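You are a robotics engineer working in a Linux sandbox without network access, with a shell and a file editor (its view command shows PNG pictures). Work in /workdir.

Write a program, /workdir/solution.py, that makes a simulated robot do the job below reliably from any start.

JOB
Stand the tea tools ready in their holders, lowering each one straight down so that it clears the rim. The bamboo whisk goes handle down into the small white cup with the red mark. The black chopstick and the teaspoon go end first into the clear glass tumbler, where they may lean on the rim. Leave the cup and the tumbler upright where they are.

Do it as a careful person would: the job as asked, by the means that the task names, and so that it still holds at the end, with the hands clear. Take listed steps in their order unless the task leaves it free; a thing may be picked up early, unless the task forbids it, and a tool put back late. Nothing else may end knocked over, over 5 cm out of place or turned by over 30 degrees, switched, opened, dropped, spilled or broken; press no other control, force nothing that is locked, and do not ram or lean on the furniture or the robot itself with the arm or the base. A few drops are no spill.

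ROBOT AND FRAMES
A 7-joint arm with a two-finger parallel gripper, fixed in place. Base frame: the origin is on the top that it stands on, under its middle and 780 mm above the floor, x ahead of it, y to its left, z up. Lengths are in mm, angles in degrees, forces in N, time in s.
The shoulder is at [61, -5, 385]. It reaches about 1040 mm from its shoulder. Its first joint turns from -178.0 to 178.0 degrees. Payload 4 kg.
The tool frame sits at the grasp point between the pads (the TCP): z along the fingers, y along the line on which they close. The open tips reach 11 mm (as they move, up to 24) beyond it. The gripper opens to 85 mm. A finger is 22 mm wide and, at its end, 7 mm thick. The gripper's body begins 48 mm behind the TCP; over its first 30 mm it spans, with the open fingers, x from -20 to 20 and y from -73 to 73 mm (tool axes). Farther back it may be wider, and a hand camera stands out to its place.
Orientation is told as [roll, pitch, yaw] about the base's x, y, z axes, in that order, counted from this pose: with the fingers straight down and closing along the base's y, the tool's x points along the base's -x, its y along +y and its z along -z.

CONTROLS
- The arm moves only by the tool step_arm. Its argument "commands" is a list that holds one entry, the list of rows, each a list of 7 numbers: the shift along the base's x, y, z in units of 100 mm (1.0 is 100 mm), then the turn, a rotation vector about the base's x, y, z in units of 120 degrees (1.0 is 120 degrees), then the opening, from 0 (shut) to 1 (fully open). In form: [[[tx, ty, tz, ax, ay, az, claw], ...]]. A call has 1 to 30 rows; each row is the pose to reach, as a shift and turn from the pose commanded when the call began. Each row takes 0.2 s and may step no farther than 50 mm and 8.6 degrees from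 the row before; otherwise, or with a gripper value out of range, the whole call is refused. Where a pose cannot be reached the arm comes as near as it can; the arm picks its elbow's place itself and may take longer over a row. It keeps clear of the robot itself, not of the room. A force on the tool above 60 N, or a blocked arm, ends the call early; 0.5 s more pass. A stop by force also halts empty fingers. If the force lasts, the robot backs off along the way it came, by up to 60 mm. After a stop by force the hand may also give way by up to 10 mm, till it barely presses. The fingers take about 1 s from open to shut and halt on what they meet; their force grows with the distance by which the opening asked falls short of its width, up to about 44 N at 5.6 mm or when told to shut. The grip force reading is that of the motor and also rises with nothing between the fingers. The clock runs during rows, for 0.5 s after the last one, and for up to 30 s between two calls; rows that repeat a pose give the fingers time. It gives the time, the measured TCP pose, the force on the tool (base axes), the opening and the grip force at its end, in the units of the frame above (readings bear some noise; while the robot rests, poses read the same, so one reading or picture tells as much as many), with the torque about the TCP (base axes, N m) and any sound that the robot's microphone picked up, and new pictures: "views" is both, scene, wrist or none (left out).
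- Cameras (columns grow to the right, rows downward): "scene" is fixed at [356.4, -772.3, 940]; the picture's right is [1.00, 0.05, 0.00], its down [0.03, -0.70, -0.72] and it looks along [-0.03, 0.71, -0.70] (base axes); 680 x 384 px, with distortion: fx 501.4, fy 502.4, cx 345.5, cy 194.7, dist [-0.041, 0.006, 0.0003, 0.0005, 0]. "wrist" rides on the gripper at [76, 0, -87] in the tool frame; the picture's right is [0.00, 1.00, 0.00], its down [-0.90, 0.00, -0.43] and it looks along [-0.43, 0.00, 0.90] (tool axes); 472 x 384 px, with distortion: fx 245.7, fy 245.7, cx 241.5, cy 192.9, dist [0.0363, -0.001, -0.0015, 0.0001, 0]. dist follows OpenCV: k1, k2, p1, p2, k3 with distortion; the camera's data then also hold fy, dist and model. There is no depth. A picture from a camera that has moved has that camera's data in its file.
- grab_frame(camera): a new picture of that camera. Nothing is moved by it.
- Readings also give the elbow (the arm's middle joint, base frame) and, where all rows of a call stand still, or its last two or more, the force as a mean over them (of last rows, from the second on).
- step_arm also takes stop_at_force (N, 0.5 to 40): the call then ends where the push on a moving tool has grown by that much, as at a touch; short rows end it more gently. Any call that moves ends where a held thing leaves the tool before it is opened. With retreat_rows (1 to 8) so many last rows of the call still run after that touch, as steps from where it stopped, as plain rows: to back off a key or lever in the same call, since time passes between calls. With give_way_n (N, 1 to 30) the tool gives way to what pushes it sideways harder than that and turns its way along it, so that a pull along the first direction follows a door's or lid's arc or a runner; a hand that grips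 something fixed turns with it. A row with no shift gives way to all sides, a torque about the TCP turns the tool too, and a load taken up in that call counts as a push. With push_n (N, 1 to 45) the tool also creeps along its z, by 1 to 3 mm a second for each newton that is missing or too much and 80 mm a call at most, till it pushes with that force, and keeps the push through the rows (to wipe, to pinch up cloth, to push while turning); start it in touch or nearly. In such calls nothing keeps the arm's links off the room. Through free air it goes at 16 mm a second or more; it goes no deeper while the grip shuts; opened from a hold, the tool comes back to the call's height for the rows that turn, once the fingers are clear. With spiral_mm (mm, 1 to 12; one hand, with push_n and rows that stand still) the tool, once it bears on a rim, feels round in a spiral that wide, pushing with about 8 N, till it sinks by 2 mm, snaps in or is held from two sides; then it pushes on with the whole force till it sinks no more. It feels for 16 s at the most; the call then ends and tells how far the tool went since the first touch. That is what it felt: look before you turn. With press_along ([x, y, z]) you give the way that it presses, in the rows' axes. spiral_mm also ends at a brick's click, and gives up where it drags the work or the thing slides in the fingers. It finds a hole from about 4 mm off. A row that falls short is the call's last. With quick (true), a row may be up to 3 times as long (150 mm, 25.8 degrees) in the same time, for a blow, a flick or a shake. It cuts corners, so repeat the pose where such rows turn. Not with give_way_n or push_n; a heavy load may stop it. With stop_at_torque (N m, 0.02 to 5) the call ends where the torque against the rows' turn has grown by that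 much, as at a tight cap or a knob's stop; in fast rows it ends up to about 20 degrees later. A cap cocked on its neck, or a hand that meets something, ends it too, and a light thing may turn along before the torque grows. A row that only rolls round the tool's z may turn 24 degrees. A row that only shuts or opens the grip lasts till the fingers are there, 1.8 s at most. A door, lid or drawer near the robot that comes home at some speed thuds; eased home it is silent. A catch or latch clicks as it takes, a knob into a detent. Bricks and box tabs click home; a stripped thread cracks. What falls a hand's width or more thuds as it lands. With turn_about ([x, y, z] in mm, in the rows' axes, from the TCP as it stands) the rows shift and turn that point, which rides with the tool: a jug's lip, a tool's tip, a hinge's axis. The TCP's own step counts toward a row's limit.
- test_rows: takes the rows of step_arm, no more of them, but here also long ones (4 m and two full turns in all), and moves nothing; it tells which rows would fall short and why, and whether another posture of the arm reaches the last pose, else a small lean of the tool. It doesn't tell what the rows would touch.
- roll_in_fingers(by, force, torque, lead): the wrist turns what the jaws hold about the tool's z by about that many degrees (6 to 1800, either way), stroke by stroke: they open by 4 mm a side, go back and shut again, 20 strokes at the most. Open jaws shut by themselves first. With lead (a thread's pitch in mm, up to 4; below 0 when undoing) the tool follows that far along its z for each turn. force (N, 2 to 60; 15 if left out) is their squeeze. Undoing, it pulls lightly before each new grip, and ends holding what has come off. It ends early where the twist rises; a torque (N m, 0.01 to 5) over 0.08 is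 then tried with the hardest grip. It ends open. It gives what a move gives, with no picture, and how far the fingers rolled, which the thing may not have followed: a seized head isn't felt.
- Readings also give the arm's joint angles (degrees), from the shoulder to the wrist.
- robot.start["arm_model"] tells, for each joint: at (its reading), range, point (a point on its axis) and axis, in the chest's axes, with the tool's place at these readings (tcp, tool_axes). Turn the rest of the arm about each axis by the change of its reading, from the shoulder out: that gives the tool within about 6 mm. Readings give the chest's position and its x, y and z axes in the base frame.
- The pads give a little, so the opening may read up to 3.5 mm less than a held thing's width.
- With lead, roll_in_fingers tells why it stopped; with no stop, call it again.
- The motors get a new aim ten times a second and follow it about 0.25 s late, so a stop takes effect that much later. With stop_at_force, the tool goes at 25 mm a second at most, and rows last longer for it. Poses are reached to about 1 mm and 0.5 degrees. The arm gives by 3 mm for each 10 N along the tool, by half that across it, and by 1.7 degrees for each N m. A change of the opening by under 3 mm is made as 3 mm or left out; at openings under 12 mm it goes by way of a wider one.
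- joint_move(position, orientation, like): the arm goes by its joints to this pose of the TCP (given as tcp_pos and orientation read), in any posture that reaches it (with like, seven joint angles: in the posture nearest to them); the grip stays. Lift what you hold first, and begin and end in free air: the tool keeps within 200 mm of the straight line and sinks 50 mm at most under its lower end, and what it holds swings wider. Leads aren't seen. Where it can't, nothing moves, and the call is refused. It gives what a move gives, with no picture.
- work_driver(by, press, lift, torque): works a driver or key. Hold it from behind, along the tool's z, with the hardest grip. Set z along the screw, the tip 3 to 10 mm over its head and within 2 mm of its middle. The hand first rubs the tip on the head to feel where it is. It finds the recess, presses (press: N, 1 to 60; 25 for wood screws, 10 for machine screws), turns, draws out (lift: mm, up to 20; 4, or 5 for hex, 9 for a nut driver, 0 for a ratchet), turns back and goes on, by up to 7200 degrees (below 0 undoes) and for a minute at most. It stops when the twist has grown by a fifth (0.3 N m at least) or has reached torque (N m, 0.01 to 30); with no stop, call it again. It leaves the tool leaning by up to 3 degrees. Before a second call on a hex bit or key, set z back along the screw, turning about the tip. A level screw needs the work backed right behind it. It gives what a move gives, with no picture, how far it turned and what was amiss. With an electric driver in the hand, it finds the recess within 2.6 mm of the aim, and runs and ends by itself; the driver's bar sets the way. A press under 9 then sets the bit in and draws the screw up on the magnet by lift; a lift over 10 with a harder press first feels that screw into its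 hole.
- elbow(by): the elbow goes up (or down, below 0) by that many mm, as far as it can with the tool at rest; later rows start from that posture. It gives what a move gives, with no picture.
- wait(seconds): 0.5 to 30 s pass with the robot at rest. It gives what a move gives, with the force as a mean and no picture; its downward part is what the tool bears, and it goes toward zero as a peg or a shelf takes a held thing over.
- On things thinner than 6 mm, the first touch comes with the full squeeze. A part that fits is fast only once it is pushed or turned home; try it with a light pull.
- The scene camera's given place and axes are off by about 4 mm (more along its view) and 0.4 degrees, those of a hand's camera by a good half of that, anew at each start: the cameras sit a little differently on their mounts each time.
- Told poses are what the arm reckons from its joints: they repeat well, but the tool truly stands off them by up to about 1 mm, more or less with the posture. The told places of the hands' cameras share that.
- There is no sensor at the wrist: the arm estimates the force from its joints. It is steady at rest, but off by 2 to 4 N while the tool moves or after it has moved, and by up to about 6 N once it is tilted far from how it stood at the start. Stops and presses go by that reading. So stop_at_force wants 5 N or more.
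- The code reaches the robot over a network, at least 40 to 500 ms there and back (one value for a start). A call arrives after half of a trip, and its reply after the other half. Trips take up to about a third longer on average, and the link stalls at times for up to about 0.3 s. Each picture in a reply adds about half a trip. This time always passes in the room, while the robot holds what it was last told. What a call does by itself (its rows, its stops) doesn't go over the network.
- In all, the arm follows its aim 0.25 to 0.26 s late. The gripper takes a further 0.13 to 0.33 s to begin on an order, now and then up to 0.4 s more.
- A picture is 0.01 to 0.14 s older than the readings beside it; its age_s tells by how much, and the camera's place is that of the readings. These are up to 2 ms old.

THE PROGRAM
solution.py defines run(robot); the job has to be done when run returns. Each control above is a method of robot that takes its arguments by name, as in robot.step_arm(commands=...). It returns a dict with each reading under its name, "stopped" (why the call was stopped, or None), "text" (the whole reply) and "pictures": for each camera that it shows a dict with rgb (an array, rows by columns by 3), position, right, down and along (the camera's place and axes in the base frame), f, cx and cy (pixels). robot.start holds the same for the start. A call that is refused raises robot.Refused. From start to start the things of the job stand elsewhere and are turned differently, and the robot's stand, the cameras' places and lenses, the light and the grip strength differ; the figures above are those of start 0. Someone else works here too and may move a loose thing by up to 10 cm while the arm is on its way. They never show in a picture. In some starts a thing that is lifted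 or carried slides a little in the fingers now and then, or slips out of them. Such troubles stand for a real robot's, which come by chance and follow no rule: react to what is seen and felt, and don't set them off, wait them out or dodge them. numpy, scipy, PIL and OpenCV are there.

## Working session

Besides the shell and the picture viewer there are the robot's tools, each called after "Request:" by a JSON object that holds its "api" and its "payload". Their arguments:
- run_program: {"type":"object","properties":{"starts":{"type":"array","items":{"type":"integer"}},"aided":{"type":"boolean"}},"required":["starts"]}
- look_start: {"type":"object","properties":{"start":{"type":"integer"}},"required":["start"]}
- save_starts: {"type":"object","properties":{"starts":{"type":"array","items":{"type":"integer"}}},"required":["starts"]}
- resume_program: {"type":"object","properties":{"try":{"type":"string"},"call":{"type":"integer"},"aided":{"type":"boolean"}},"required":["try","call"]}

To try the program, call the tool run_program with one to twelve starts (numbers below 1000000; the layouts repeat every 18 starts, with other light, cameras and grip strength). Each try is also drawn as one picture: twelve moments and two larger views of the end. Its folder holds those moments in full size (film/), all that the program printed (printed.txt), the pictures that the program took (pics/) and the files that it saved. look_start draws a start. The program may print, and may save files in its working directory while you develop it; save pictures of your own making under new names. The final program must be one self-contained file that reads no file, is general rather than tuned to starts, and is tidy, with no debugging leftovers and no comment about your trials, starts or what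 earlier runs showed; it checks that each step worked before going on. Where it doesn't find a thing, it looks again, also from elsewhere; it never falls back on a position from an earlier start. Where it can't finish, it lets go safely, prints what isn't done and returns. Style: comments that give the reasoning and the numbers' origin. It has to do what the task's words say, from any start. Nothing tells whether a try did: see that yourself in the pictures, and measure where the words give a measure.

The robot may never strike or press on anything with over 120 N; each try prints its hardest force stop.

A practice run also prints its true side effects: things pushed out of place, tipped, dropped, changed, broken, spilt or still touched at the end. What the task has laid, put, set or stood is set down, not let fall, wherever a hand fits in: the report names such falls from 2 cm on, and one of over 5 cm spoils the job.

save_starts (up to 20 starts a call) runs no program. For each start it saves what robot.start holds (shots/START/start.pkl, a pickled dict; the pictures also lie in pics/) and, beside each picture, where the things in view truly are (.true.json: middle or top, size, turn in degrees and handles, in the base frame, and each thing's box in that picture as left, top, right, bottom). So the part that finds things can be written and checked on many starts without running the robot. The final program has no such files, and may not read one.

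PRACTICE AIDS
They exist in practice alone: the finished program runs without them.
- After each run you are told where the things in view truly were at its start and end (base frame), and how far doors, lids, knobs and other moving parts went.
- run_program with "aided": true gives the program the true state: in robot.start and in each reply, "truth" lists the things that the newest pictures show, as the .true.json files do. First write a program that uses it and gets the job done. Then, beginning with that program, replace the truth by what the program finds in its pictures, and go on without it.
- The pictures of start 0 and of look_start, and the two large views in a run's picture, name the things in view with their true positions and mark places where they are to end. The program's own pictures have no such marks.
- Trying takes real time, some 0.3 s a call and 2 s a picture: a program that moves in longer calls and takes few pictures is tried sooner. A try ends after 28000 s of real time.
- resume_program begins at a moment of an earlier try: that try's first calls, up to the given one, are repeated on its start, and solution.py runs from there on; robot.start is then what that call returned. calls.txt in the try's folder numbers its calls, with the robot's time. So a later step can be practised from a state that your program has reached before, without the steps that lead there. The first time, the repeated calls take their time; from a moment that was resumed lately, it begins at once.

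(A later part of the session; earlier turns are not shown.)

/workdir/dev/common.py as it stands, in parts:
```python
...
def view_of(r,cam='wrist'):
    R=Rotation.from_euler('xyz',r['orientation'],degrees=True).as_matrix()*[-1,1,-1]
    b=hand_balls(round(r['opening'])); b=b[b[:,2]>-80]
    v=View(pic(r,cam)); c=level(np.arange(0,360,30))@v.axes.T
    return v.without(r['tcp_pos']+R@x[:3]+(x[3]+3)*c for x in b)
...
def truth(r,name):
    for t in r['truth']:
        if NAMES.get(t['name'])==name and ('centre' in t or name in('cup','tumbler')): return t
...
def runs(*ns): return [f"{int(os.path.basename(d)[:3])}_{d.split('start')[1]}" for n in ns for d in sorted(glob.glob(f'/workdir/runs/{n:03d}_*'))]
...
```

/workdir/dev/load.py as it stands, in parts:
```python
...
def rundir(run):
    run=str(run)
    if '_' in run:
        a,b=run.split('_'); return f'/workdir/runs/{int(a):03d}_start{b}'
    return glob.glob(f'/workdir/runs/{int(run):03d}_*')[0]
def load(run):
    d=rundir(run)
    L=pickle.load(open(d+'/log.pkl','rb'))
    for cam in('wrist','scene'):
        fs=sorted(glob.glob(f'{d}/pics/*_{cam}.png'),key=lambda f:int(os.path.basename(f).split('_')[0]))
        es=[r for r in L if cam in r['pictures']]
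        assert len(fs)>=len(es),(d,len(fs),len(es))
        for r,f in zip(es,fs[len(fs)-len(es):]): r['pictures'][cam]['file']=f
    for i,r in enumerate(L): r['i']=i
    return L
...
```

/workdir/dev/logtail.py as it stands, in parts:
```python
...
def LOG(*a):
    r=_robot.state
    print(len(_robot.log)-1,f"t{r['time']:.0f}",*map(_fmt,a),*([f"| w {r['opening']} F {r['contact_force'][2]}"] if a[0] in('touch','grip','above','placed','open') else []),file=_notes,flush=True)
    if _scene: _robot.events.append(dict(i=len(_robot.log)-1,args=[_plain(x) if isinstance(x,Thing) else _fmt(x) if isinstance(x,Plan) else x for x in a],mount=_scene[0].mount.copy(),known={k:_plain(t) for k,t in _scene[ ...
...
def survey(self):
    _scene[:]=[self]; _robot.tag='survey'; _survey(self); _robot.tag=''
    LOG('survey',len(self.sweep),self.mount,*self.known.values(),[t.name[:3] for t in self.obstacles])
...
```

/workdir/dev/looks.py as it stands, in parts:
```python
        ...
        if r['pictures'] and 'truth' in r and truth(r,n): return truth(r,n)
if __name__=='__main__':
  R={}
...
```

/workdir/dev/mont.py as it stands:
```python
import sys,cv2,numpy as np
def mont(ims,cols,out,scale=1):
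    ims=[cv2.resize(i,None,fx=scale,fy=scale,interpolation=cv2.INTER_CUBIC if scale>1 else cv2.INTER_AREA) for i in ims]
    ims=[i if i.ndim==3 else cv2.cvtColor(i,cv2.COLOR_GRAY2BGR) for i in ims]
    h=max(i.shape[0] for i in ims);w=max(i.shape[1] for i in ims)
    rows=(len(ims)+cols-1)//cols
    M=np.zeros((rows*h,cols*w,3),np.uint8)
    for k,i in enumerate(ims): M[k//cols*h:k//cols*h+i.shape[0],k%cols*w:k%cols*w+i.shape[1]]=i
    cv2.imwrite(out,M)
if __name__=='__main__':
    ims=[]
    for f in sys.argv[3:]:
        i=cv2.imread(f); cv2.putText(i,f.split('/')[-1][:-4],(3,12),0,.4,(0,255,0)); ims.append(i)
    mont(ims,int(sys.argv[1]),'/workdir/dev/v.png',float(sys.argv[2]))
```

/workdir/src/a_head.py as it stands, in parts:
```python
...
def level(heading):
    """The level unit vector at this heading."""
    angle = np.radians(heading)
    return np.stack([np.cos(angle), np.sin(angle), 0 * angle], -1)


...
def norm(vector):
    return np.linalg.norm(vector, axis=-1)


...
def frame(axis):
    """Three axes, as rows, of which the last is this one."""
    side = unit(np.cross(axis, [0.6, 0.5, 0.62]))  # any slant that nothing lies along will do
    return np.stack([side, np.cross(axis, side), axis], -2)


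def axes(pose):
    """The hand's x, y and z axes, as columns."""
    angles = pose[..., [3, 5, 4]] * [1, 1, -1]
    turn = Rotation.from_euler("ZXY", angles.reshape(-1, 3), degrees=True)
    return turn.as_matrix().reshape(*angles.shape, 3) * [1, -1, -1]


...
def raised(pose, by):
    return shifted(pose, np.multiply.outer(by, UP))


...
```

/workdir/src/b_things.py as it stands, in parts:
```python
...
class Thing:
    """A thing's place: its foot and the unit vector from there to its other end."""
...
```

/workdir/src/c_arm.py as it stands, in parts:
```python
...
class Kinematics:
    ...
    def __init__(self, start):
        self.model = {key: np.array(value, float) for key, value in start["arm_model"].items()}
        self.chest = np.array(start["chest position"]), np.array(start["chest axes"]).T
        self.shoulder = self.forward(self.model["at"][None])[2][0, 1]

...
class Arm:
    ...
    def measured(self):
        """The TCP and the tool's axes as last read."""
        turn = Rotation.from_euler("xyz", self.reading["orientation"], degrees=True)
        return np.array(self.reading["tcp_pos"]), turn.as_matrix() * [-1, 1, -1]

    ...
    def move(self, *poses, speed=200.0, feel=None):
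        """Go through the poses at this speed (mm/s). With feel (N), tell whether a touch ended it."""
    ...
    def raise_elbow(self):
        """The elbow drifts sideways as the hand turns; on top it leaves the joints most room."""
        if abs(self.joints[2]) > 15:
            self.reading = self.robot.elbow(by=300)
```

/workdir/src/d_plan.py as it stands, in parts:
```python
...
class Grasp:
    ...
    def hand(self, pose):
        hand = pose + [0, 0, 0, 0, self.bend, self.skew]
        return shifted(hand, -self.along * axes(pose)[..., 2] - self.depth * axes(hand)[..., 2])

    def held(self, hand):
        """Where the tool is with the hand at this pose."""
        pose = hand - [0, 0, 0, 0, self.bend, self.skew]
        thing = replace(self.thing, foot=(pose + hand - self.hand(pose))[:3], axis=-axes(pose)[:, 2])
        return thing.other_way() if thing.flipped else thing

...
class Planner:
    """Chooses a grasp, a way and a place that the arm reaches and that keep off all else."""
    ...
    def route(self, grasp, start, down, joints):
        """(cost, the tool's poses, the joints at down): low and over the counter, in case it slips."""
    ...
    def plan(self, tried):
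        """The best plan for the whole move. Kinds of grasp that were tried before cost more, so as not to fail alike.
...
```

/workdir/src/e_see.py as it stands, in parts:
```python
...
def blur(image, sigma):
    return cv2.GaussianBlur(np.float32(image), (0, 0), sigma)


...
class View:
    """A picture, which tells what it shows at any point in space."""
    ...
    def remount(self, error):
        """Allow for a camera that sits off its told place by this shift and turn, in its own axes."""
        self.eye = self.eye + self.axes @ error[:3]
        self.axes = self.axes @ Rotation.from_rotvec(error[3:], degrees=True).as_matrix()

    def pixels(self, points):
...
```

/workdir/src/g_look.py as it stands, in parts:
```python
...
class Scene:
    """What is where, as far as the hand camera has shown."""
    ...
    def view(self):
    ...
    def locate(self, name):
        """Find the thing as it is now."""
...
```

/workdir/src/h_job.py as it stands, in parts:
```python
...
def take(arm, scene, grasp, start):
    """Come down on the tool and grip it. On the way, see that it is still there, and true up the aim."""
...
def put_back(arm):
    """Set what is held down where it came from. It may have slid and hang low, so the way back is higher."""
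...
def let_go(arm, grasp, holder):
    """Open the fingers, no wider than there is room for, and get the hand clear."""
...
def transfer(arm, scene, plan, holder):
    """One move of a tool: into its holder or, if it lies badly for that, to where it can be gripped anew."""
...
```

```bash
cd /workdir; ls runs/014_start58/pics | tail -18 | tr '\n' ' '; cat dev/hand2.py | head -50; python3 dev/mont.py 3 0.9 $(ls runs/014_start58/pics/*wrist.png | tail -8 | head -3)
```

```text
101_wrist.json 101_wrist.png 102_scene.json 102_scene.png 102_wrist.json 102_wrist.png 103_scene.json 103_scene.png 103_wrist.json 103_wrist.png 104_scene.json 104_scene.png 104_wrist.json 104_wrist.png 105_scene.json 105_scene.png 105_wrist.json 105_wrist.png import sys; sys.path.insert(0,'dev')
from hand import *
from load import *
L=load(8); ims=[]
for r in L[1:]:
    if 'scene' in r['pictures'] and r['tag']!='w45':
        R=rot_of(r); p=pic(r)
        b=R[:,0] if abs(R[:,0]@p['along'])<.5 else R[:,1]
        print(r['tag'],r['opening'],R.T@p['along'])
        ims.append(plane(p,np.array(r['tcp_pos']),R[:,2],b,(-230,40),(-90,110),2.6,grid=20,gamma=.5))
mont(ims,2,'dev/v.png')
```

View /workdir/dev/v.png

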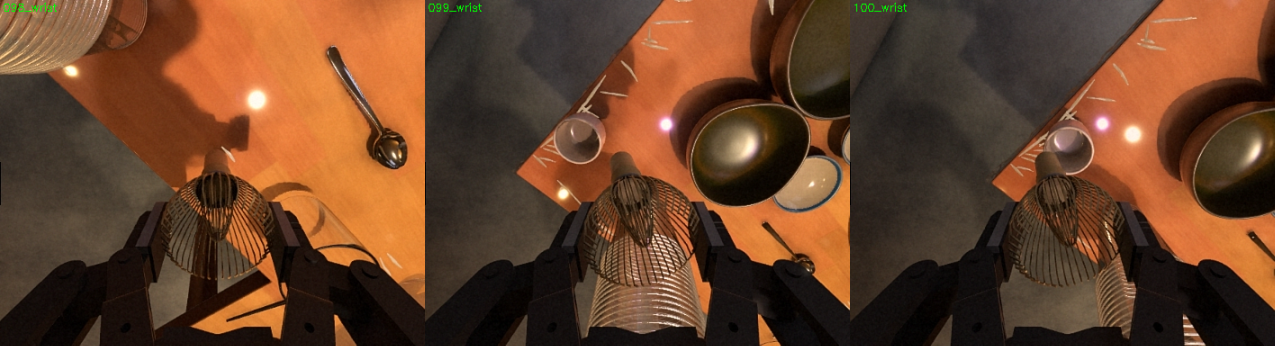

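```bash
cd /workdir/dev; cat > held.py <<'EOF'
from looks import *
def held_cases(ns):
  for run in runs(*ns):
    if not os.path.exists(rundir(run)+'/log.pkl'): continue
    L=load(run)
    for r in L:
        if 'wrist' in r['pictures'] and 50<r['opening']<60 and truth(r,'whisk'):
            t=truth(r,'whisk'); R=Rotation.from_euler('xyz',r['orientation'],degrees=True).as_matrix()*[-1,1,-1]
            yield run,L,r,t,R
if __name__=='__main__':
  ims=[]
  for run,L,r,t,R in held_cases([*map(int,sys.argv[1:])]):
    print(run,r['i'],r['tag'],np.round(r['orientation'][:2]),r['opening'],(R.T@(np.array(t['centre'])-r['tcp_pos'])).round(),t['tilt'],end=' | ')
    im=pic(r,'wrist')['rgb'][110:340,140:345,::-1]; im=np.uint8(255*(im/255)**.7); cv2.putText(im,f"{run}:{r['i']} t{t['tilt']}",(3,12),0,.4,(0,255,0)); ims.append(im)
  mont(ims[:24],6,'v.png')
EOF
python3 held.py 7 9
```

```text
9_41 67 gripped whisk [ 0. 20.] 57.7 [-14.  -0.  44.] 0 | 9_41 70 lifted whisk [ 0. 20.] 57.7 [-14.   0.  44.] 0 | 9_41 76 above whisk [-0. 20.] 57.7 [-13.  -0.  44.] 0 | 9_43 65 gripped whisk [-0. 20.] 56.8 [-14.  -0.  44.] 0 | 9_43 68 lifted whisk [-0. 20.] 56.8 [-15.   0.  44.] 0 | 9_43 74 above whisk [ 0. 20.] 56.8 [-15.   0.  44.] 0 | 9_49 68 gripped whisk [-22.  38.] 55.9 [-25.  12.  36.] 1 | 9_49 71 lifted whisk [-22.  38.] 55.9 [-25.  12.  36.] 1 | 9_49 77 above whisk [-22.  38.] 55.1 [-21.  14.  28.] 5 | 
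```

View /workdir/dev/v.png

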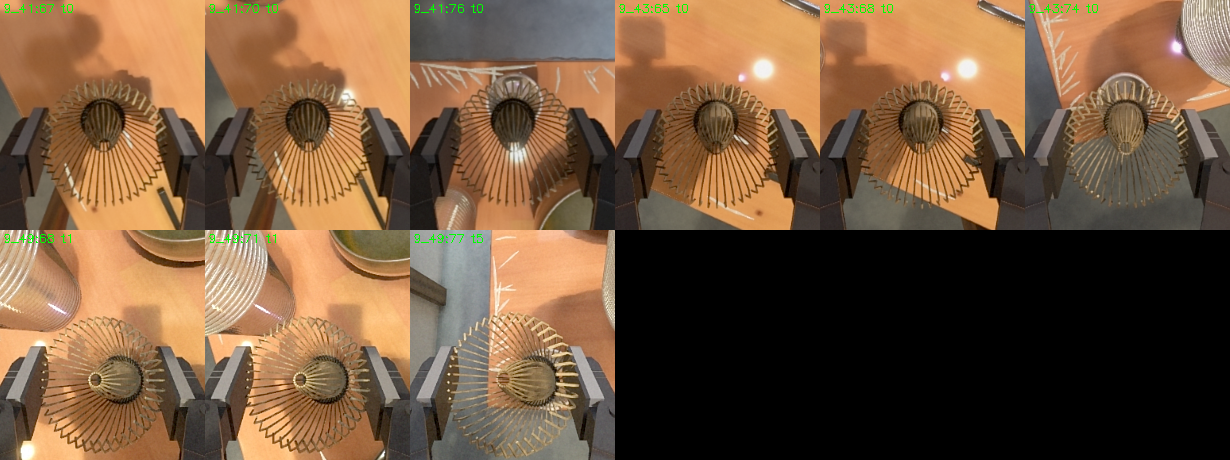

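```bash
cd /workdir/dev; cat > held2.py <<'EOF'
from held import *
import json
def replay_view(n):
    p=json.load(open(f'/workdir/runs/014_start58/pics/{n:03d}_wrist.json')); p['rgb']=cv2.imread(f'/workdir/runs/014_start58/pics/{n:03d}_wrist.png')[:,:,::-1].copy()
    q=[r for r in load('13_58') if 'wrist' in r['pictures']][0]['pictures']['wrist']; print(p.keys()) if 'position' not in p else 0
    return View({**q,**p})
def overlay(v,tool,lines,k=3.0):
    im=cv2.resize(np.uint8(255*(v.rgb[:,:,::-1]/255)**.6),None,fx=k,fy=k,interpolation=cv2.INTER_CUBIC); F=frame(tool.axis); c=level(np.arange(0,361,10))
    for l in lines:
        for s,r in l: cv2.polylines(im,[np.int32(((v.pixels(tool.foot+(c*r+s*UP)@F)+.5)*k-.5)*8)],False,(0,255,0),1,cv2.LINE_AA,3)
    return im[int(150*k):int(340*k),int(170*k):int(310*k)]
if __name__=='__main__':
  C=list(held_cases([9])); ims=[]
  S=[(replay_view(98),Thing('whisk',np.array([379.6,-268.9,30]),UP))]+[(view_of(r),Thing('whisk',r['tcp_pos']+5*R[:,2]-95*UP,UP)) for run,L,r,t,R in (C[1],C[7])]
  for lines in ([],[OUTLINES['whisk']]):
    for v,t in S: ims.append(overlay(v,t,lines))
  mont(ims,3,'v.png')
EOF
python3 held2.py
```

```text
(no output)
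```

View /workdir/dev/v.png

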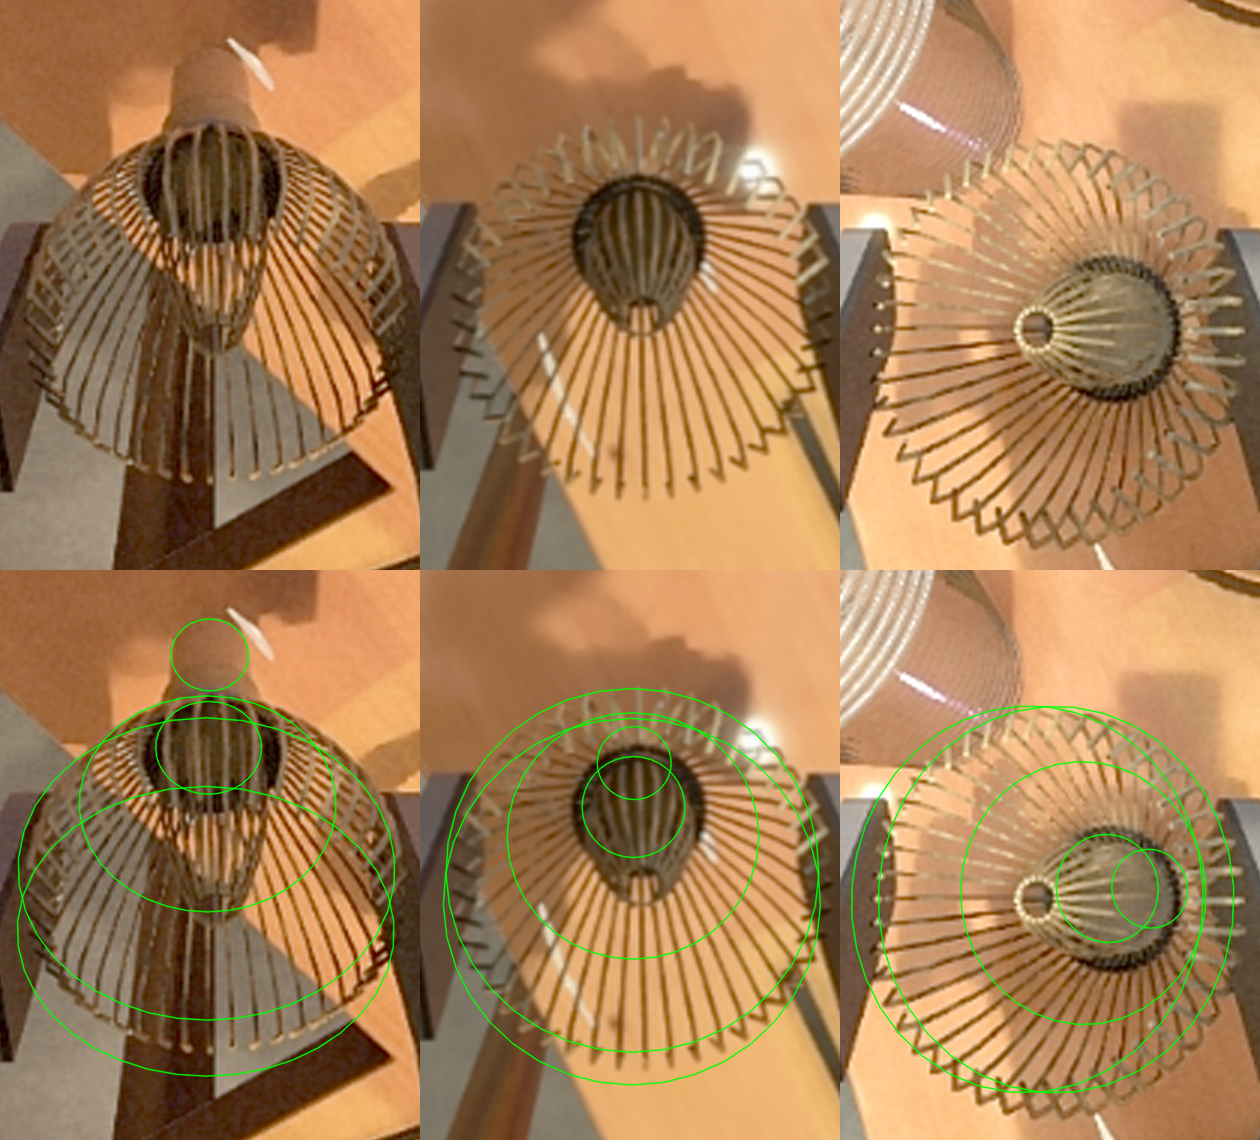

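```bash
cd /workdir/dev; export OMP_NUM_THREADS=1 OPENBLAS_NUM_THREADS=1; cat > held3.py <<'EOF'
from held2 import *
def edges(v,sig=.6,win=1.2,eps=.012):
    dy,dx=np.gradient(blur(np.log(v.rgb+25),sig),axis=(0,1)); e=((dx+1j*dy)**2).sum(-1)
    return blur(np.dstack([e.real,e.imag]),win)/(blur(abs(e),win)+3*eps**2)[...,None]
def strokes(lines,rings):
    A=[];B=[]
    for l,n,ds in lines:
        c=level(np.arange(n)*360/n)
        for p,q in zip(l,l[1:]):
            k=np.linspace(p,q,ds+1)
            for a,b in zip(k,k[1:]): A.append(c*a[1]+a[0]*UP); B.append(c*b[1]+b[0]*UP)
    for s,r,n in rings:
        t=np.arange(n)*360/n; A.append(level(t-10)*r+s*UP); B.append(level(t+10)*r+s*UP)
    return np.vstack(A),np.vstack(B)
def score(v,S,feet,dirs):
    F=frame(dirs); a,b=(v.pixels(feet[:,None]+e@F) for e in S); run=(b-a)@np.complex64([1,1j])
    f=cv2.remap(v.E,(a+b)/2,None,cv2.INTER_LINEAR)@np.complex64([1,1j])
    return -((f*run.conj()**2).real/(abs(run)**2+1)).mean(1)
def fit(v,S,t,R,seed=0):
    rnd=np.random.default_rng(seed)
    for size in 4*.75**np.arange(10):
        sh,tu=rnd.normal(0,size,(2,100,3))*(np.arange(100)>0)[:,None]
        d=Rotation.from_rotvec(1.5*tu,degrees=True).apply(t.axis); feet=t.at(CROWN)+(sh*[1,.3,1])@R.T-CROWN*d
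        s=score(v,S,feet,d); t=Thing('whisk',feet[s.argmax()],d[s.argmax()])
    return s.max(),t
def dataset(ns=(9,)):
    D=[(f"{run}:{r['i']}",view_of(r),Thing('whisk',r['tcp_pos']+5*R[:,2]-95*UP,UP),R,np.array(t['centre']),t['tilt']) for run,L,r,t,R in held_cases(ns) if 'lifted' not in r['tag']]
    for n,tcp,yaw,c,tilt in((98,[379.6,-268.9,129.8],-40,[382,-270,84],1),(99,[615.9,-362.1,188.9],-44,[624,-358,148],11),(100,[668.3,-315.2,169],-45,[676,-311,128],11)):
        v=replay_view(n); v.remount(load('13_58')[0]['events'][0]['mount']); D.append((f'58:{n}',v,Thing('whisk',np.array(tcp)-100*UP,UP),axes(np.r_[0,0,0,yaw,0,0.]),np.array(c),tilt))
    for d in D: d[1].E=edges(d[1])
    return D
if __name__=='__main__':
  D=dataset()
  for name,S in dict(outer=strokes([(((60,14),(75,23),(92,29)),48,4)],[]),tuft=strokes([(((60,14),(75,23),(92,29)),48,4),(((62,10),(78,9),(96,2.5)),24,4)],[]),
     all=strokes([(((60,14),(75,23),(92,29),(105,26)),48,4),(((62,10),(78,9),(96,2.5)),24,4),(((0,10.5),(48,11)),24,6)],[(57,13,60),(96,2.5,12),(0,10.5,24)])).items():
    print(name)
    for key,v,t,R,c,tilt in D:
        out=[]
        for seed in(0,1):
            s,f=fit(v,S,t,R,seed); out.append(f"{s:.2f} err {(f.middle-c).round()} tilt {np.degrees(np.arccos(f.axis[2])):.0f}/{tilt} foot {(f.foot-t.foot).round()}")
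        print('  ',key,*out)
EOF
time python3 held3.py
```

```text
outer
   9_41:67 0.61 err [ 1. -1.  4.] tilt 31/0 foot [26. 11. 11.] 0.59 err [ 2. -0.  6.] tilt 27/0 foot [26.  3. 11.]
   9_41:76 0.53 err [2. 0. 4.] tilt 4/0 foot [4. 4. 4.] 0.52 err [ 2. -0.  3.] tilt 4/0 foot [3. 4. 3.]
   9_43:65 0.49 err [1. 2. 3.] tilt 7/0 foot [4. 8. 3.] 0.49 err [-1.  3. -2.] tilt 2/0 foot [-0.  4. -2.]
   9_43:74 0.42 err [-1.  2. -2.] tilt 2/0 foot [-4.  0. -3.] 0.42 err [-1.  2. -2.] tilt 1/0 foot [-3.  1. -3.]
   9_49:68 0.50 err [-2. -5. -0.] tilt 5/1 foot [-1. -9. -0.] 0.52 err [-0. -6.  7.] tilt 6/1 foot [  3. -11.   7.]
   9_49:77 0.35 err [ 0.  1. -2.] tilt 7/5 foot [ 0. -7.  6.] 0.34 err [ 1.  1. -3.] tilt 3/5 foot [-5. -3.  4.]
   58:98 0.63 err [ 8. -7. 15.] tilt 22/1 foot [ 21. -25.  19.] 0.72 err [-6.  3.  2.] tilt 27/1 foot [ 16. -13.   9.]
   58:99 0.58 err [ 3. -2.  2.] tilt 17/11 foot [27.  0.  9.] 0.58 err [ 6. -6.  7.] tilt 19/11 foot [31.  1. 15.]
   58:100 0.62 err [ 3. -2.  2.] tilt 18/11 foot [27. -2.  9.] 0.61 err [ 5. -6.  6.] tilt 20/11 foot [30. -7. 14.]
tuft
   9_41:67 0.57 err [ 4.  0. 13.] tilt 32/0 foot [30. 12. 21.] 0.43 err [ 1. -1.  2.] tilt 4/0 foot [4. 1. 2.]
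   9_41:76 0.45 err [ 1. -0.  3.] tilt 4/0 foot [4. 3. 3.] 0.44 err [2. 0. 3.] tilt 4/0 foot [3. 5. 4.]
   9_43:65 0.43 err [0. 2. 0.] tilt 1/0 foot [ 1.  4. -0.] 0.42 err [ 1.  1. -5.] tilt 3/0 foot [ 3.  1. -5.]
   9_43:74 0.40 err [-1.  1. -1.] tilt 2/0 foot [-2. -1. -1.] 0.40 err [-1.  1. -1.] tilt 1/0 foot [-2. -0. -1.]
   9_49:68 0.45 err [-0. -6.  5.] tilt 6/1 foot [  2. -11.   6.] 0.45 err [-0. -7.  8.] tilt 6/1 foot [  2. -11.   8.]
   9_49:77 0.35 err [-1.  2. -9.] tilt 7/5 foot [-10.  -3.  -2.] 0.35 err [-0.  1. -4.] tilt 5/5 foot [-8. -4.  3.]
   58:98 0.61 err [ 7. -6.  1.] tilt 21/1 foot [ 26. -17.   4.] 0.61 err [ 6. -6.  1.] tilt 20/1 foot [ 25. -17.   4.]
   58:99 0.55 err [ 0.  2. -8.] tilt 21/11 foot [27.  5.  1.] 0.58 err [ 5. -6.  7.] tilt 18/11 foot [30.  1. 14.]
   58:100 0.59 err [ 2. -0. -1.] tilt 17/11 foot [26.  4.  7.] 0.61 err [ 6. -6.  8.] tilt 19/11 foot [32. -2. 16.]
all
   9_41:67 0.36 err [ 1.  1. -1.] tilt 3/0 foot [ 4.  1. -1.] 0.36 err [2. 1. 0.] tilt 4/0 foot [5. 1. 0.]
   9_41:76 0.36 err [ -3.  -0. -12.] tilt 4/0 foot [ -5.   3. -12.] 0.36 err [1. 1. 2.] tilt 5/0 foot [-1.  6.  2.]
   9_43:65 0.35 err [ -3.   1. -10.] tilt 3/0 foot [ -6.   3. -10.] 0.35 err [ 1.  3. -8.] tilt 4/0 foot [ 5.  3. -8.]
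   9_43:74 0.35 err [ 1. -2.  6.] tilt 5/0 foot [ 1. -6.  6.] 0.35 err [ 1. -2.  7.] tilt 4/0 foot [ 2. -5.  7.]
   9_49:68 0.33 err [ 0. -4. -1.] tilt 4/1 foot [ 2. -7. -1.] 0.36 err [-0. -7.  9.] tilt 6/1 foot [  2. -11.   9.]
   9_49:77 0.30 err [-1.  3. -9.] tilt 5/5 foot [-9.  1. -2.] 0.30 err [ 3.  0. -9.] tilt 2/5 foot [-3. -3. -2.]
   58:98 0.48 err [-1.  0. -2.] tilt 3/1 foot [ 4. -2. -1.] 0.48 err [-1.  1. -4.] tilt 4/1 foot [ 4. -2. -3.]
   58:99 0.46 err [ 0. -1. -3.] tilt 13/11 foot [20.  8.  3.] 0.46 err [ 0. -1. -3.] tilt 14/11 foot [21.  8.  4.]
   58:100 0.48 err [-1.  2. -8.] tilt 13/11 foot [17. 13. -1.] 0.47 err [-2.  3. -4.] tilt 11/11 foot [14. 14.  2.]
real	0m3.284s
user	0m3.242s
sys	0m0.100s
```

```bash
cd /workdir; cat > /tmp/exp.py <<'EOF'

def run(robot):
    arm = Arm(robot); scene = Scene(arm); scene.survey()
    holder = scene.locate("cup"); rnd=np.random.default_rng(int(abs(holder.foot[0])))
    global whisk_grasps
    orig=whisk_grasps
    for bend,skew in ((0,0),(10,9),(20,0),(-20,-9),(30,-17),(40,0),(-10,0)):
        tool = scene.locate("whisk")
        whisk_grasps=lambda w:[o for o in orig(w) if not(w.plumb and w.axis[2]>0) or (o[1].bend,o[1].skew)==(bend,skew)]
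        try:
            arm.raise_elbow(); plan = Planner(arm, scene, tool, holder).plan(Counter())
            if norm((plan.down[:3]-holder.foot)[:2])>5: transfer(arm,scene,plan,holder); continue
        except Setback: continue
        LOG("plan",plan); g=plan.grasp
        def shot(): scene.view(); LOG("held",g.held(arm.pose))
        try:
            take(arm, scene, g, plan.route[0]); arm.move(raised(arm.pose, 30), speed=60); shot()
            hands=g.hand(plan.route[1:]); k=len(hands)*2//3
            arm.move(*hands[:k], speed=120); shot(); arm.move(*hands[k:], speed=120); shot()
            put_back(arm); scene.known["whisk"]=g.held(arm.pose)
        except Setback: pass
        let_go(arm,g,holder)
EOF
cat src/[a-z]_*.py /tmp/exp.py dev/logtail.py > solution.py
```

```text
(no output)
```

Request:
{"api": "run_program", "payload": {"starts": [33,37,46,72], "aided": true}}

```text
start 33: the program crashed; ended at 441 s after 355 calls; force stops 0; side effects: none; picture: runs/015_start33/film.png
truly, at the start (base frame, mm): bamboo whisk middle [441.0, -27.0, 54.0], turned 1.0 degrees; sake cup top [692.0, 253.0, 5.0], turned -119.0 degrees; teaspoon middle [509.0, -56.0, 7.0], turned -135.0 degrees; chopstick middle [339.0, -28.0, 4.0], turned -135.0 degrees; plastic cup middle [574.0, 175.0, 146.0], turned -135.0 degrees; plastic cup middle [574.0, 175.0, 141.0], turned -135.0 degrees; plastic cup middle [574.0, 175.0, 136.0], turned -135.0 degrees; plastic cup middle [574.0, 175.0, 131.0], turned -135.0 degrees; plastic cup middle [574.0, 175.0, 126.0], turned -135.0 degrees; plastic cup middle [574.0, 175.0, 121.0], turned -135.0 degrees; plastic cup middle [574.0, 175.0, 116.0], turned -135.0 degrees; plastic cup middle [574.0,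 175.0, 111.0], turned -135.0 degrees; plastic cup middle [574.0, 175.0, 106.0], turned -135.0 degrees; plastic cup middle [574.0, 175.0, 101.0], turned -135.0 degrees; plastic cup middle [574.0, 175.0, 96.0], turned -135.0 degrees; plastic cup middle [574.0, 175.0, 92.0], turned -135.0 degrees
truly, at the end (base frame, mm): bamboo whisk middle [507.0, -7.0, 54.0], turned -158.0 degrees; sake cup top [692.0, 253.0, 5.0], turned -119.0 degrees; teaspoon middle [509.0, -56.0, 7.0], turned -135.0 degrees; chopstick middle [339.0, -28.0, 4.0], turned -135.0 degrees; tumbler middle [362.0, -105.0, 46.0], turned -107.0 degrees; small dish middle [633.0, -33.0, 12.0], turned -65.0 degrees; plastic cup middle [574.0, 175.0, 146.0], turned -135.0 degrees; plastic cup middle [574.0, 175.0, 141.0], turned -135.0 degrees; plastic cup middle [574.0, 175.0, 136.0], turned -135.0 degrees; steel mixing bowl middle [578.0, -266.0, 49.0], turned -135.0 degrees; plastic cup middle [574.0, 175.0, 131.0], turned -135.0 degrees; plastic cup middle [574.0, 175.0, 126.0], turned -135.0 degrees; plastic cup middle [574.0, 175.0, 121.0], turned -135.0 degrees; plastic cup middle [574.0, 175.0, 116.0], turned -135.0 degrees; plastic cup middle [574.0, 175.0, 111.0], turned -135.0 degrees; plastic cup middle [574.0, 175.0, 106.0], turned -135.0 degrees
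truly, parts that move: kettle switch turns from 0 (shut) to 14 (open) degrees: 0 at the start, 0 to 0 on the way, 0 at the end; kettle lid turns from 0 (shut) to 82 (open) degrees: -0 at the start, -0 to -0 on the way, -0 at the end
Traceback (most recent call last):
  File "solution.py", line 1390, in run
    try: _run(_robot)
         ~~~~^^^^^^^^
  File "solution.py", line 1333, in run
    tool = scene.locate("whisk")
  File "solution.py", line 1193, in locate
    raise Setback(f"the {name} is nowhere to be seen")
<run_path>.Setback: the whisk is nowhere to be seen

start 37: the program ran to its end; ended at 265 s after 177 calls; force stops 0; side effects: none; picture: runs/015_start37/film.png
truly, at the start (base frame, mm): bamboo whisk middle [508.0, 6.0, 54.0], turned 150.0 degrees; sake cup top [450.0, 135.0, 5.0], turned 134.0 degrees; teaspoon middle [460.0, -57.0, 7.0], turned -37.0 degrees; chopstick middle [339.0, -28.0, 4.0], turned -135.0 degrees; plastic cup middle [574.0, 175.0, 146.0], turned -135.0 degrees; plastic cup middle [574.0, 175.0, 141.0], turned -135.0 degrees; plastic cup middle [574.0, 175.0, 136.0], turned -135.0 degrees; plastic cup middle [574.0, 175.0, 131.0], turned -135.0 degrees; plastic cup middle [574.0, 175.0, 126.0], turned -135.0 degrees; plastic cup middle [574.0, 175.0, 121.0], turned -135.0 degrees; plastic cup middle [574.0, 175.0, 116.0], turned -135.0 degrees; plastic cup middle [574.0, 175.0, 111.0], turned -135.0 degrees; plastic cup middle [574.0, 175.0, 106.0], turned -135.0 degrees; plastic cup middle [574.0, 175.0, 101.0], turned -135.0 degrees; plastic cup middle [574.0, 175.0, 96.0], turned -135.0 degrees; plastic cup middle [574.0, 175.0, 92.0], turned -135.0 degrees
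truly, at the end (base frame, mm): bamboo whisk middle [536.0, 16.0, 20.0], turned 145.0 degrees; sake cup top [450.0, 135.0, 5.0], turned 134.0 degrees; teaspoon middle [460.0, -57.0, 7.0], turned -37.0 degrees; chopstick middle [339.0, -28.0, 4.0], turned -135.0 degrees; plastic cup middle [574.0, 175.0, 146.0], turned -135.0 degrees; plastic cup middle [574.0, 175.0, 141.0], turned -135.0 degrees; plastic cup middle [574.0, 175.0, 136.0], turned -135.0 degrees; plastic cup middle [574.0, 175.0, 131.0], turned -135.0 degrees; plastic cup middle [574.0, 175.0, 126.0], turned -135.0 degrees; plastic cup middle [574.0, 175.0, 121.0], turned -135.0 degrees; small cup middle [450.0, 135.0, 23.0], turned 134.0 degrees; plastic cup middle [574.0, 175.0, 116.0], turned -135.0 degrees; plastic cup middle [574.0, 175.0, 111.0], turned -135.0 degrees; plastic cup middle [574.0, 175.0, 106.0], turned -135.0 degrees; plastic cup middle [574.0, 175.0, 101.0], turned -135.0 degrees; plastic cup middle [574.0, 175.0, 96.0], turned -135.0 degrees
truly, parts that move: kettle switch turns from 0 (shut) to 14 (open) degrees: 0 at the start, 0 to 0 on the way, 0 at the end; kettle lid turns from 0 (shut) to 82 (open) degrees: -0 at the start, -0 to -0 on the way, -0 at the end

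start 46: the program ran to its end; ended at 232 s after 203 calls; force stops 0; side effects: none; picture: runs/015_start46/film.png
truly, at the start (base frame, mm): bamboo whisk middle [502.0, 69.0, 54.0], turned 107.0 degrees; sake cup top [667.0, 243.0, 5.0], turned -68.0 degrees; teaspoon middle [529.0, -11.0, 7.0], turned 44.0 degrees; tumbler top [393.0, -103.0, 12.0], turned 134.0 degrees; chopstick middle [340.0, -9.0, 4.0], turned -131.0 degrees; plastic cup middle [574.0, 175.0, 146.0], turned -135.0 degrees; plastic cup middle [574.0, 175.0, 141.0], turned -135.0 degrees; plastic cup middle [574.0, 175.0, 136.0], turned -135.0 degrees; plastic cup middle [574.0, 175.0, 131.0], turned -135.0 degrees; plastic cup middle [574.0, 175.0, 126.0], turned -135.0 degrees; plastic cup middle [574.0, 175.0, 121.0], turned -135.0 degrees; plastic cup middle [574.0, 175.0, 116.0], turned -135.0 degrees; plastic cup middle [574.0, 175.0, 111.0], turned -135.0 degrees; plastic cup middle [574.0, 175.0, 106.0], turned -135.0 degrees; plastic cup middle [574.0, 175.0, 101.0], turned -135.0 degrees; plastic cup middle [574.0, 175.0, 96.0], turned -135.0 degrees
truly, at the end (base frame, mm): bamboo whisk middle [473.0, 43.0, 54.0], turned 160.0 degrees; sake cup top [667.0, 243.0, 5.0], turned -68.0 degrees; teaspoon middle [529.0, -11.0, 7.0], turned 44.0 degrees; tumbler top [393.0, -103.0, 12.0], turned 134.0 degrees; chopstick middle [340.0, -9.0, 4.0], turned -131.0 degrees; plastic cup middle [574.0, 175.0, 146.0], turned -135.0 degrees; plastic cup middle [574.0, 175.0, 141.0], turned -135.0 degrees; plastic cup middle [574.0, 175.0, 136.0], turned -135.0 degrees; plastic cup middle [574.0, 175.0, 131.0], turned -135.0 degrees; plastic cup middle [574.0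, 175.0, 126.0], turned -135.0 degrees; plastic cup middle [574.0, 175.0, 121.0], turned -135.0 degrees; plastic cup middle [574.0, 175.0, 116.0], turned -135.0 degrees; plastic cup middle [574.0, 175.0, 111.0], turned -135.0 degrees; plastic cup middle [574.0, 175.0, 106.0], turned -135.0 degrees; plastic cup middle [574.0, 175.0, 101.0], turned -135.0 degrees; plastic cup middle [574.0, 175.0, 96.0], turned -135.0 degrees
truly, parts that move: kettle switch turns from 0 (shut) to 14 (open) degrees: 0 at the start, 0 to 0 on the way, 0 at the end; kettle lid turns from 0 (shut) to 82 (open) degrees: -0 at the start, -0 to -0 on the way, -0 at the end

start 72: the program ran to its end; ended at 446 s after 357 calls; force stops 0; side effects: none; picture: runs/015_start72/film.png
truly, at the start (base frame, mm): bamboo whisk middle [510.0, 42.0, 54.0], turned 111.0 degrees; sake cup top [485.0, 163.0, 5.0], turned 129.0 degrees; teaspoon middle [544.0, -21.0, 7.0], turned -135.0 degrees; chopstick middle [375.0, 7.0, 4.0], turned -135.0 degrees; plastic cup middle [609.0, 210.0, 146.0], turned -135.0 degrees; plastic cup middle [609.0, 210.0, 141.0], turned -135.0 degrees; plastic cup middle [609.0, 210.0, 136.0], turned -135.0 degrees; plastic cup middle [609.0, 210.0, 131.0], turned -135.0 degrees; plastic cup middle [609.0, 210.0, 126.0], turned -135.0 degrees; plastic cup middle [609.0, 210.0, 121.0], turned -135.0 degrees; plastic cup middle [609.0, 210.0, 116.0], turned -135.0 degrees; plastic cup middle [609.0, 210.0, 111.0], turned -135.0 degrees; plastic cup middle [609.0, 210.0, 106.0], turned -135.0 degrees; plastic cup middle [609.0, 210.0, 101.0], turned -135.0 degrees; plastic cup middle [609.0, 210.0, 96.0], turned -135.0 degrees; plastic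 cup middle [609.0, 210.0, 92.0], turned -135.0 degrees
truly, at the end (base frame, mm): bamboo whisk middle [509.0, 44.0, 54.0], turned 112.0 degrees; sake cup top [485.0, 163.0, 5.0], turned 129.0 degrees; teaspoon middle [544.0, -21.0, 7.0], turned -135.0 degrees; chopstick middle [375.0, 7.0, 4.0], turned -135.0 degrees; plastic cup middle [609.0, 210.0, 146.0], turned -135.0 degrees; plastic cup middle [609.0, 210.0, 141.0], turned -135.0 degrees; plastic cup middle [609.0, 210.0, 136.0], turned -135.0 degrees; plastic cup middle [609.0, 210.0, 131.0], turned -135.0 degrees; plastic cup middle [609.0, 210.0, 126.0], turned -135.0 degrees; plastic cup middle [609.0, 210.0, 121.0], turned -135.0 degrees; plastic cup middle [609.0, 210.0, 116.0], turned -135.0 degrees; plastic cup middle [609.0, 210.0, 111.0], turned -135.0 degrees; plastic cup middle [609.0, 210.0, 106.0], turned -135.0 degrees; plastic cup middle [609.0, 210.0, 101.0], turned -135.0 degrees; plastic cup middle [609.0, 210.0, 96.0], turned -135.0 degrees; plastic cup middle [609.0, 210.0, 92.0], turned -135.0 degrees
truly, parts that move: kettle lid turns from 0 (shut) to 82 (open) degrees: -0 at the start, -0 to -0 on the way, -0 at the end; kettle switch turns from 0 (shut) to 14 (open) degrees: 0 at the start, 0 to 0 on the way, 0 at the end
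```

```bash
cd /workdir && ls src dev runs | head -120 && wc -l src/*.py
```

```text
dev:
aided_run.py
base.py
build.sh
calls.py
close.py
common.py
crops.py
dump.py
exp_hand.py
exp_spoon.py
hand.py
hand2.py
held.py
held2.py
held3.py
ik.py
layouts.pkl
layouts.py
load.py
logtail.py
looks.py
m0.png
m1.png
m2.png
maps.py
mont.py
notes.sh
o1.txt
o2.txt
plantest.py
replay.py
ringtest.py
s0.png
show.py
spoon.py
stub.py
sub.py
survey_run.py
t1.py
t10.py
t10b.py
t11.py
t12.py
t13.py
t2.py
t3.py
t4.py
t5.py
t6.py
t7.py
t8.py
t9.py
tooltest.py
v.png
v2.png
w0.png
wf.pkl

runs:
002_start0
003_start18
004_start18
005_start18
006_start12
007_start20
007_start21
007_start22
007_start26
007_start31
007_start32
007_start33
007_start35
008_start8
009_start37
009_start39
009_start41
009_start43
009_start46
009_start49
010_start54
010_start56
010_start59
011_start56
012_start33
012_start37
012_start46
012_start49
013_start49
013_start58
013_start61
013_start63
014_start58
015_start33
015_start37
015_start46
015_start72

src:
a_head.py
b_things.py
c_arm.py
d_plan.py
e_see.py
g_look.py
h_job.py
  106 src/a_head.py
   97 src/b_things.py
  194 src/c_arm.py
  321 src/d_plan.py
  307 src/e_see.py
  170 src/g_look.py
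  130 src/h_job.py
 1325 total
```

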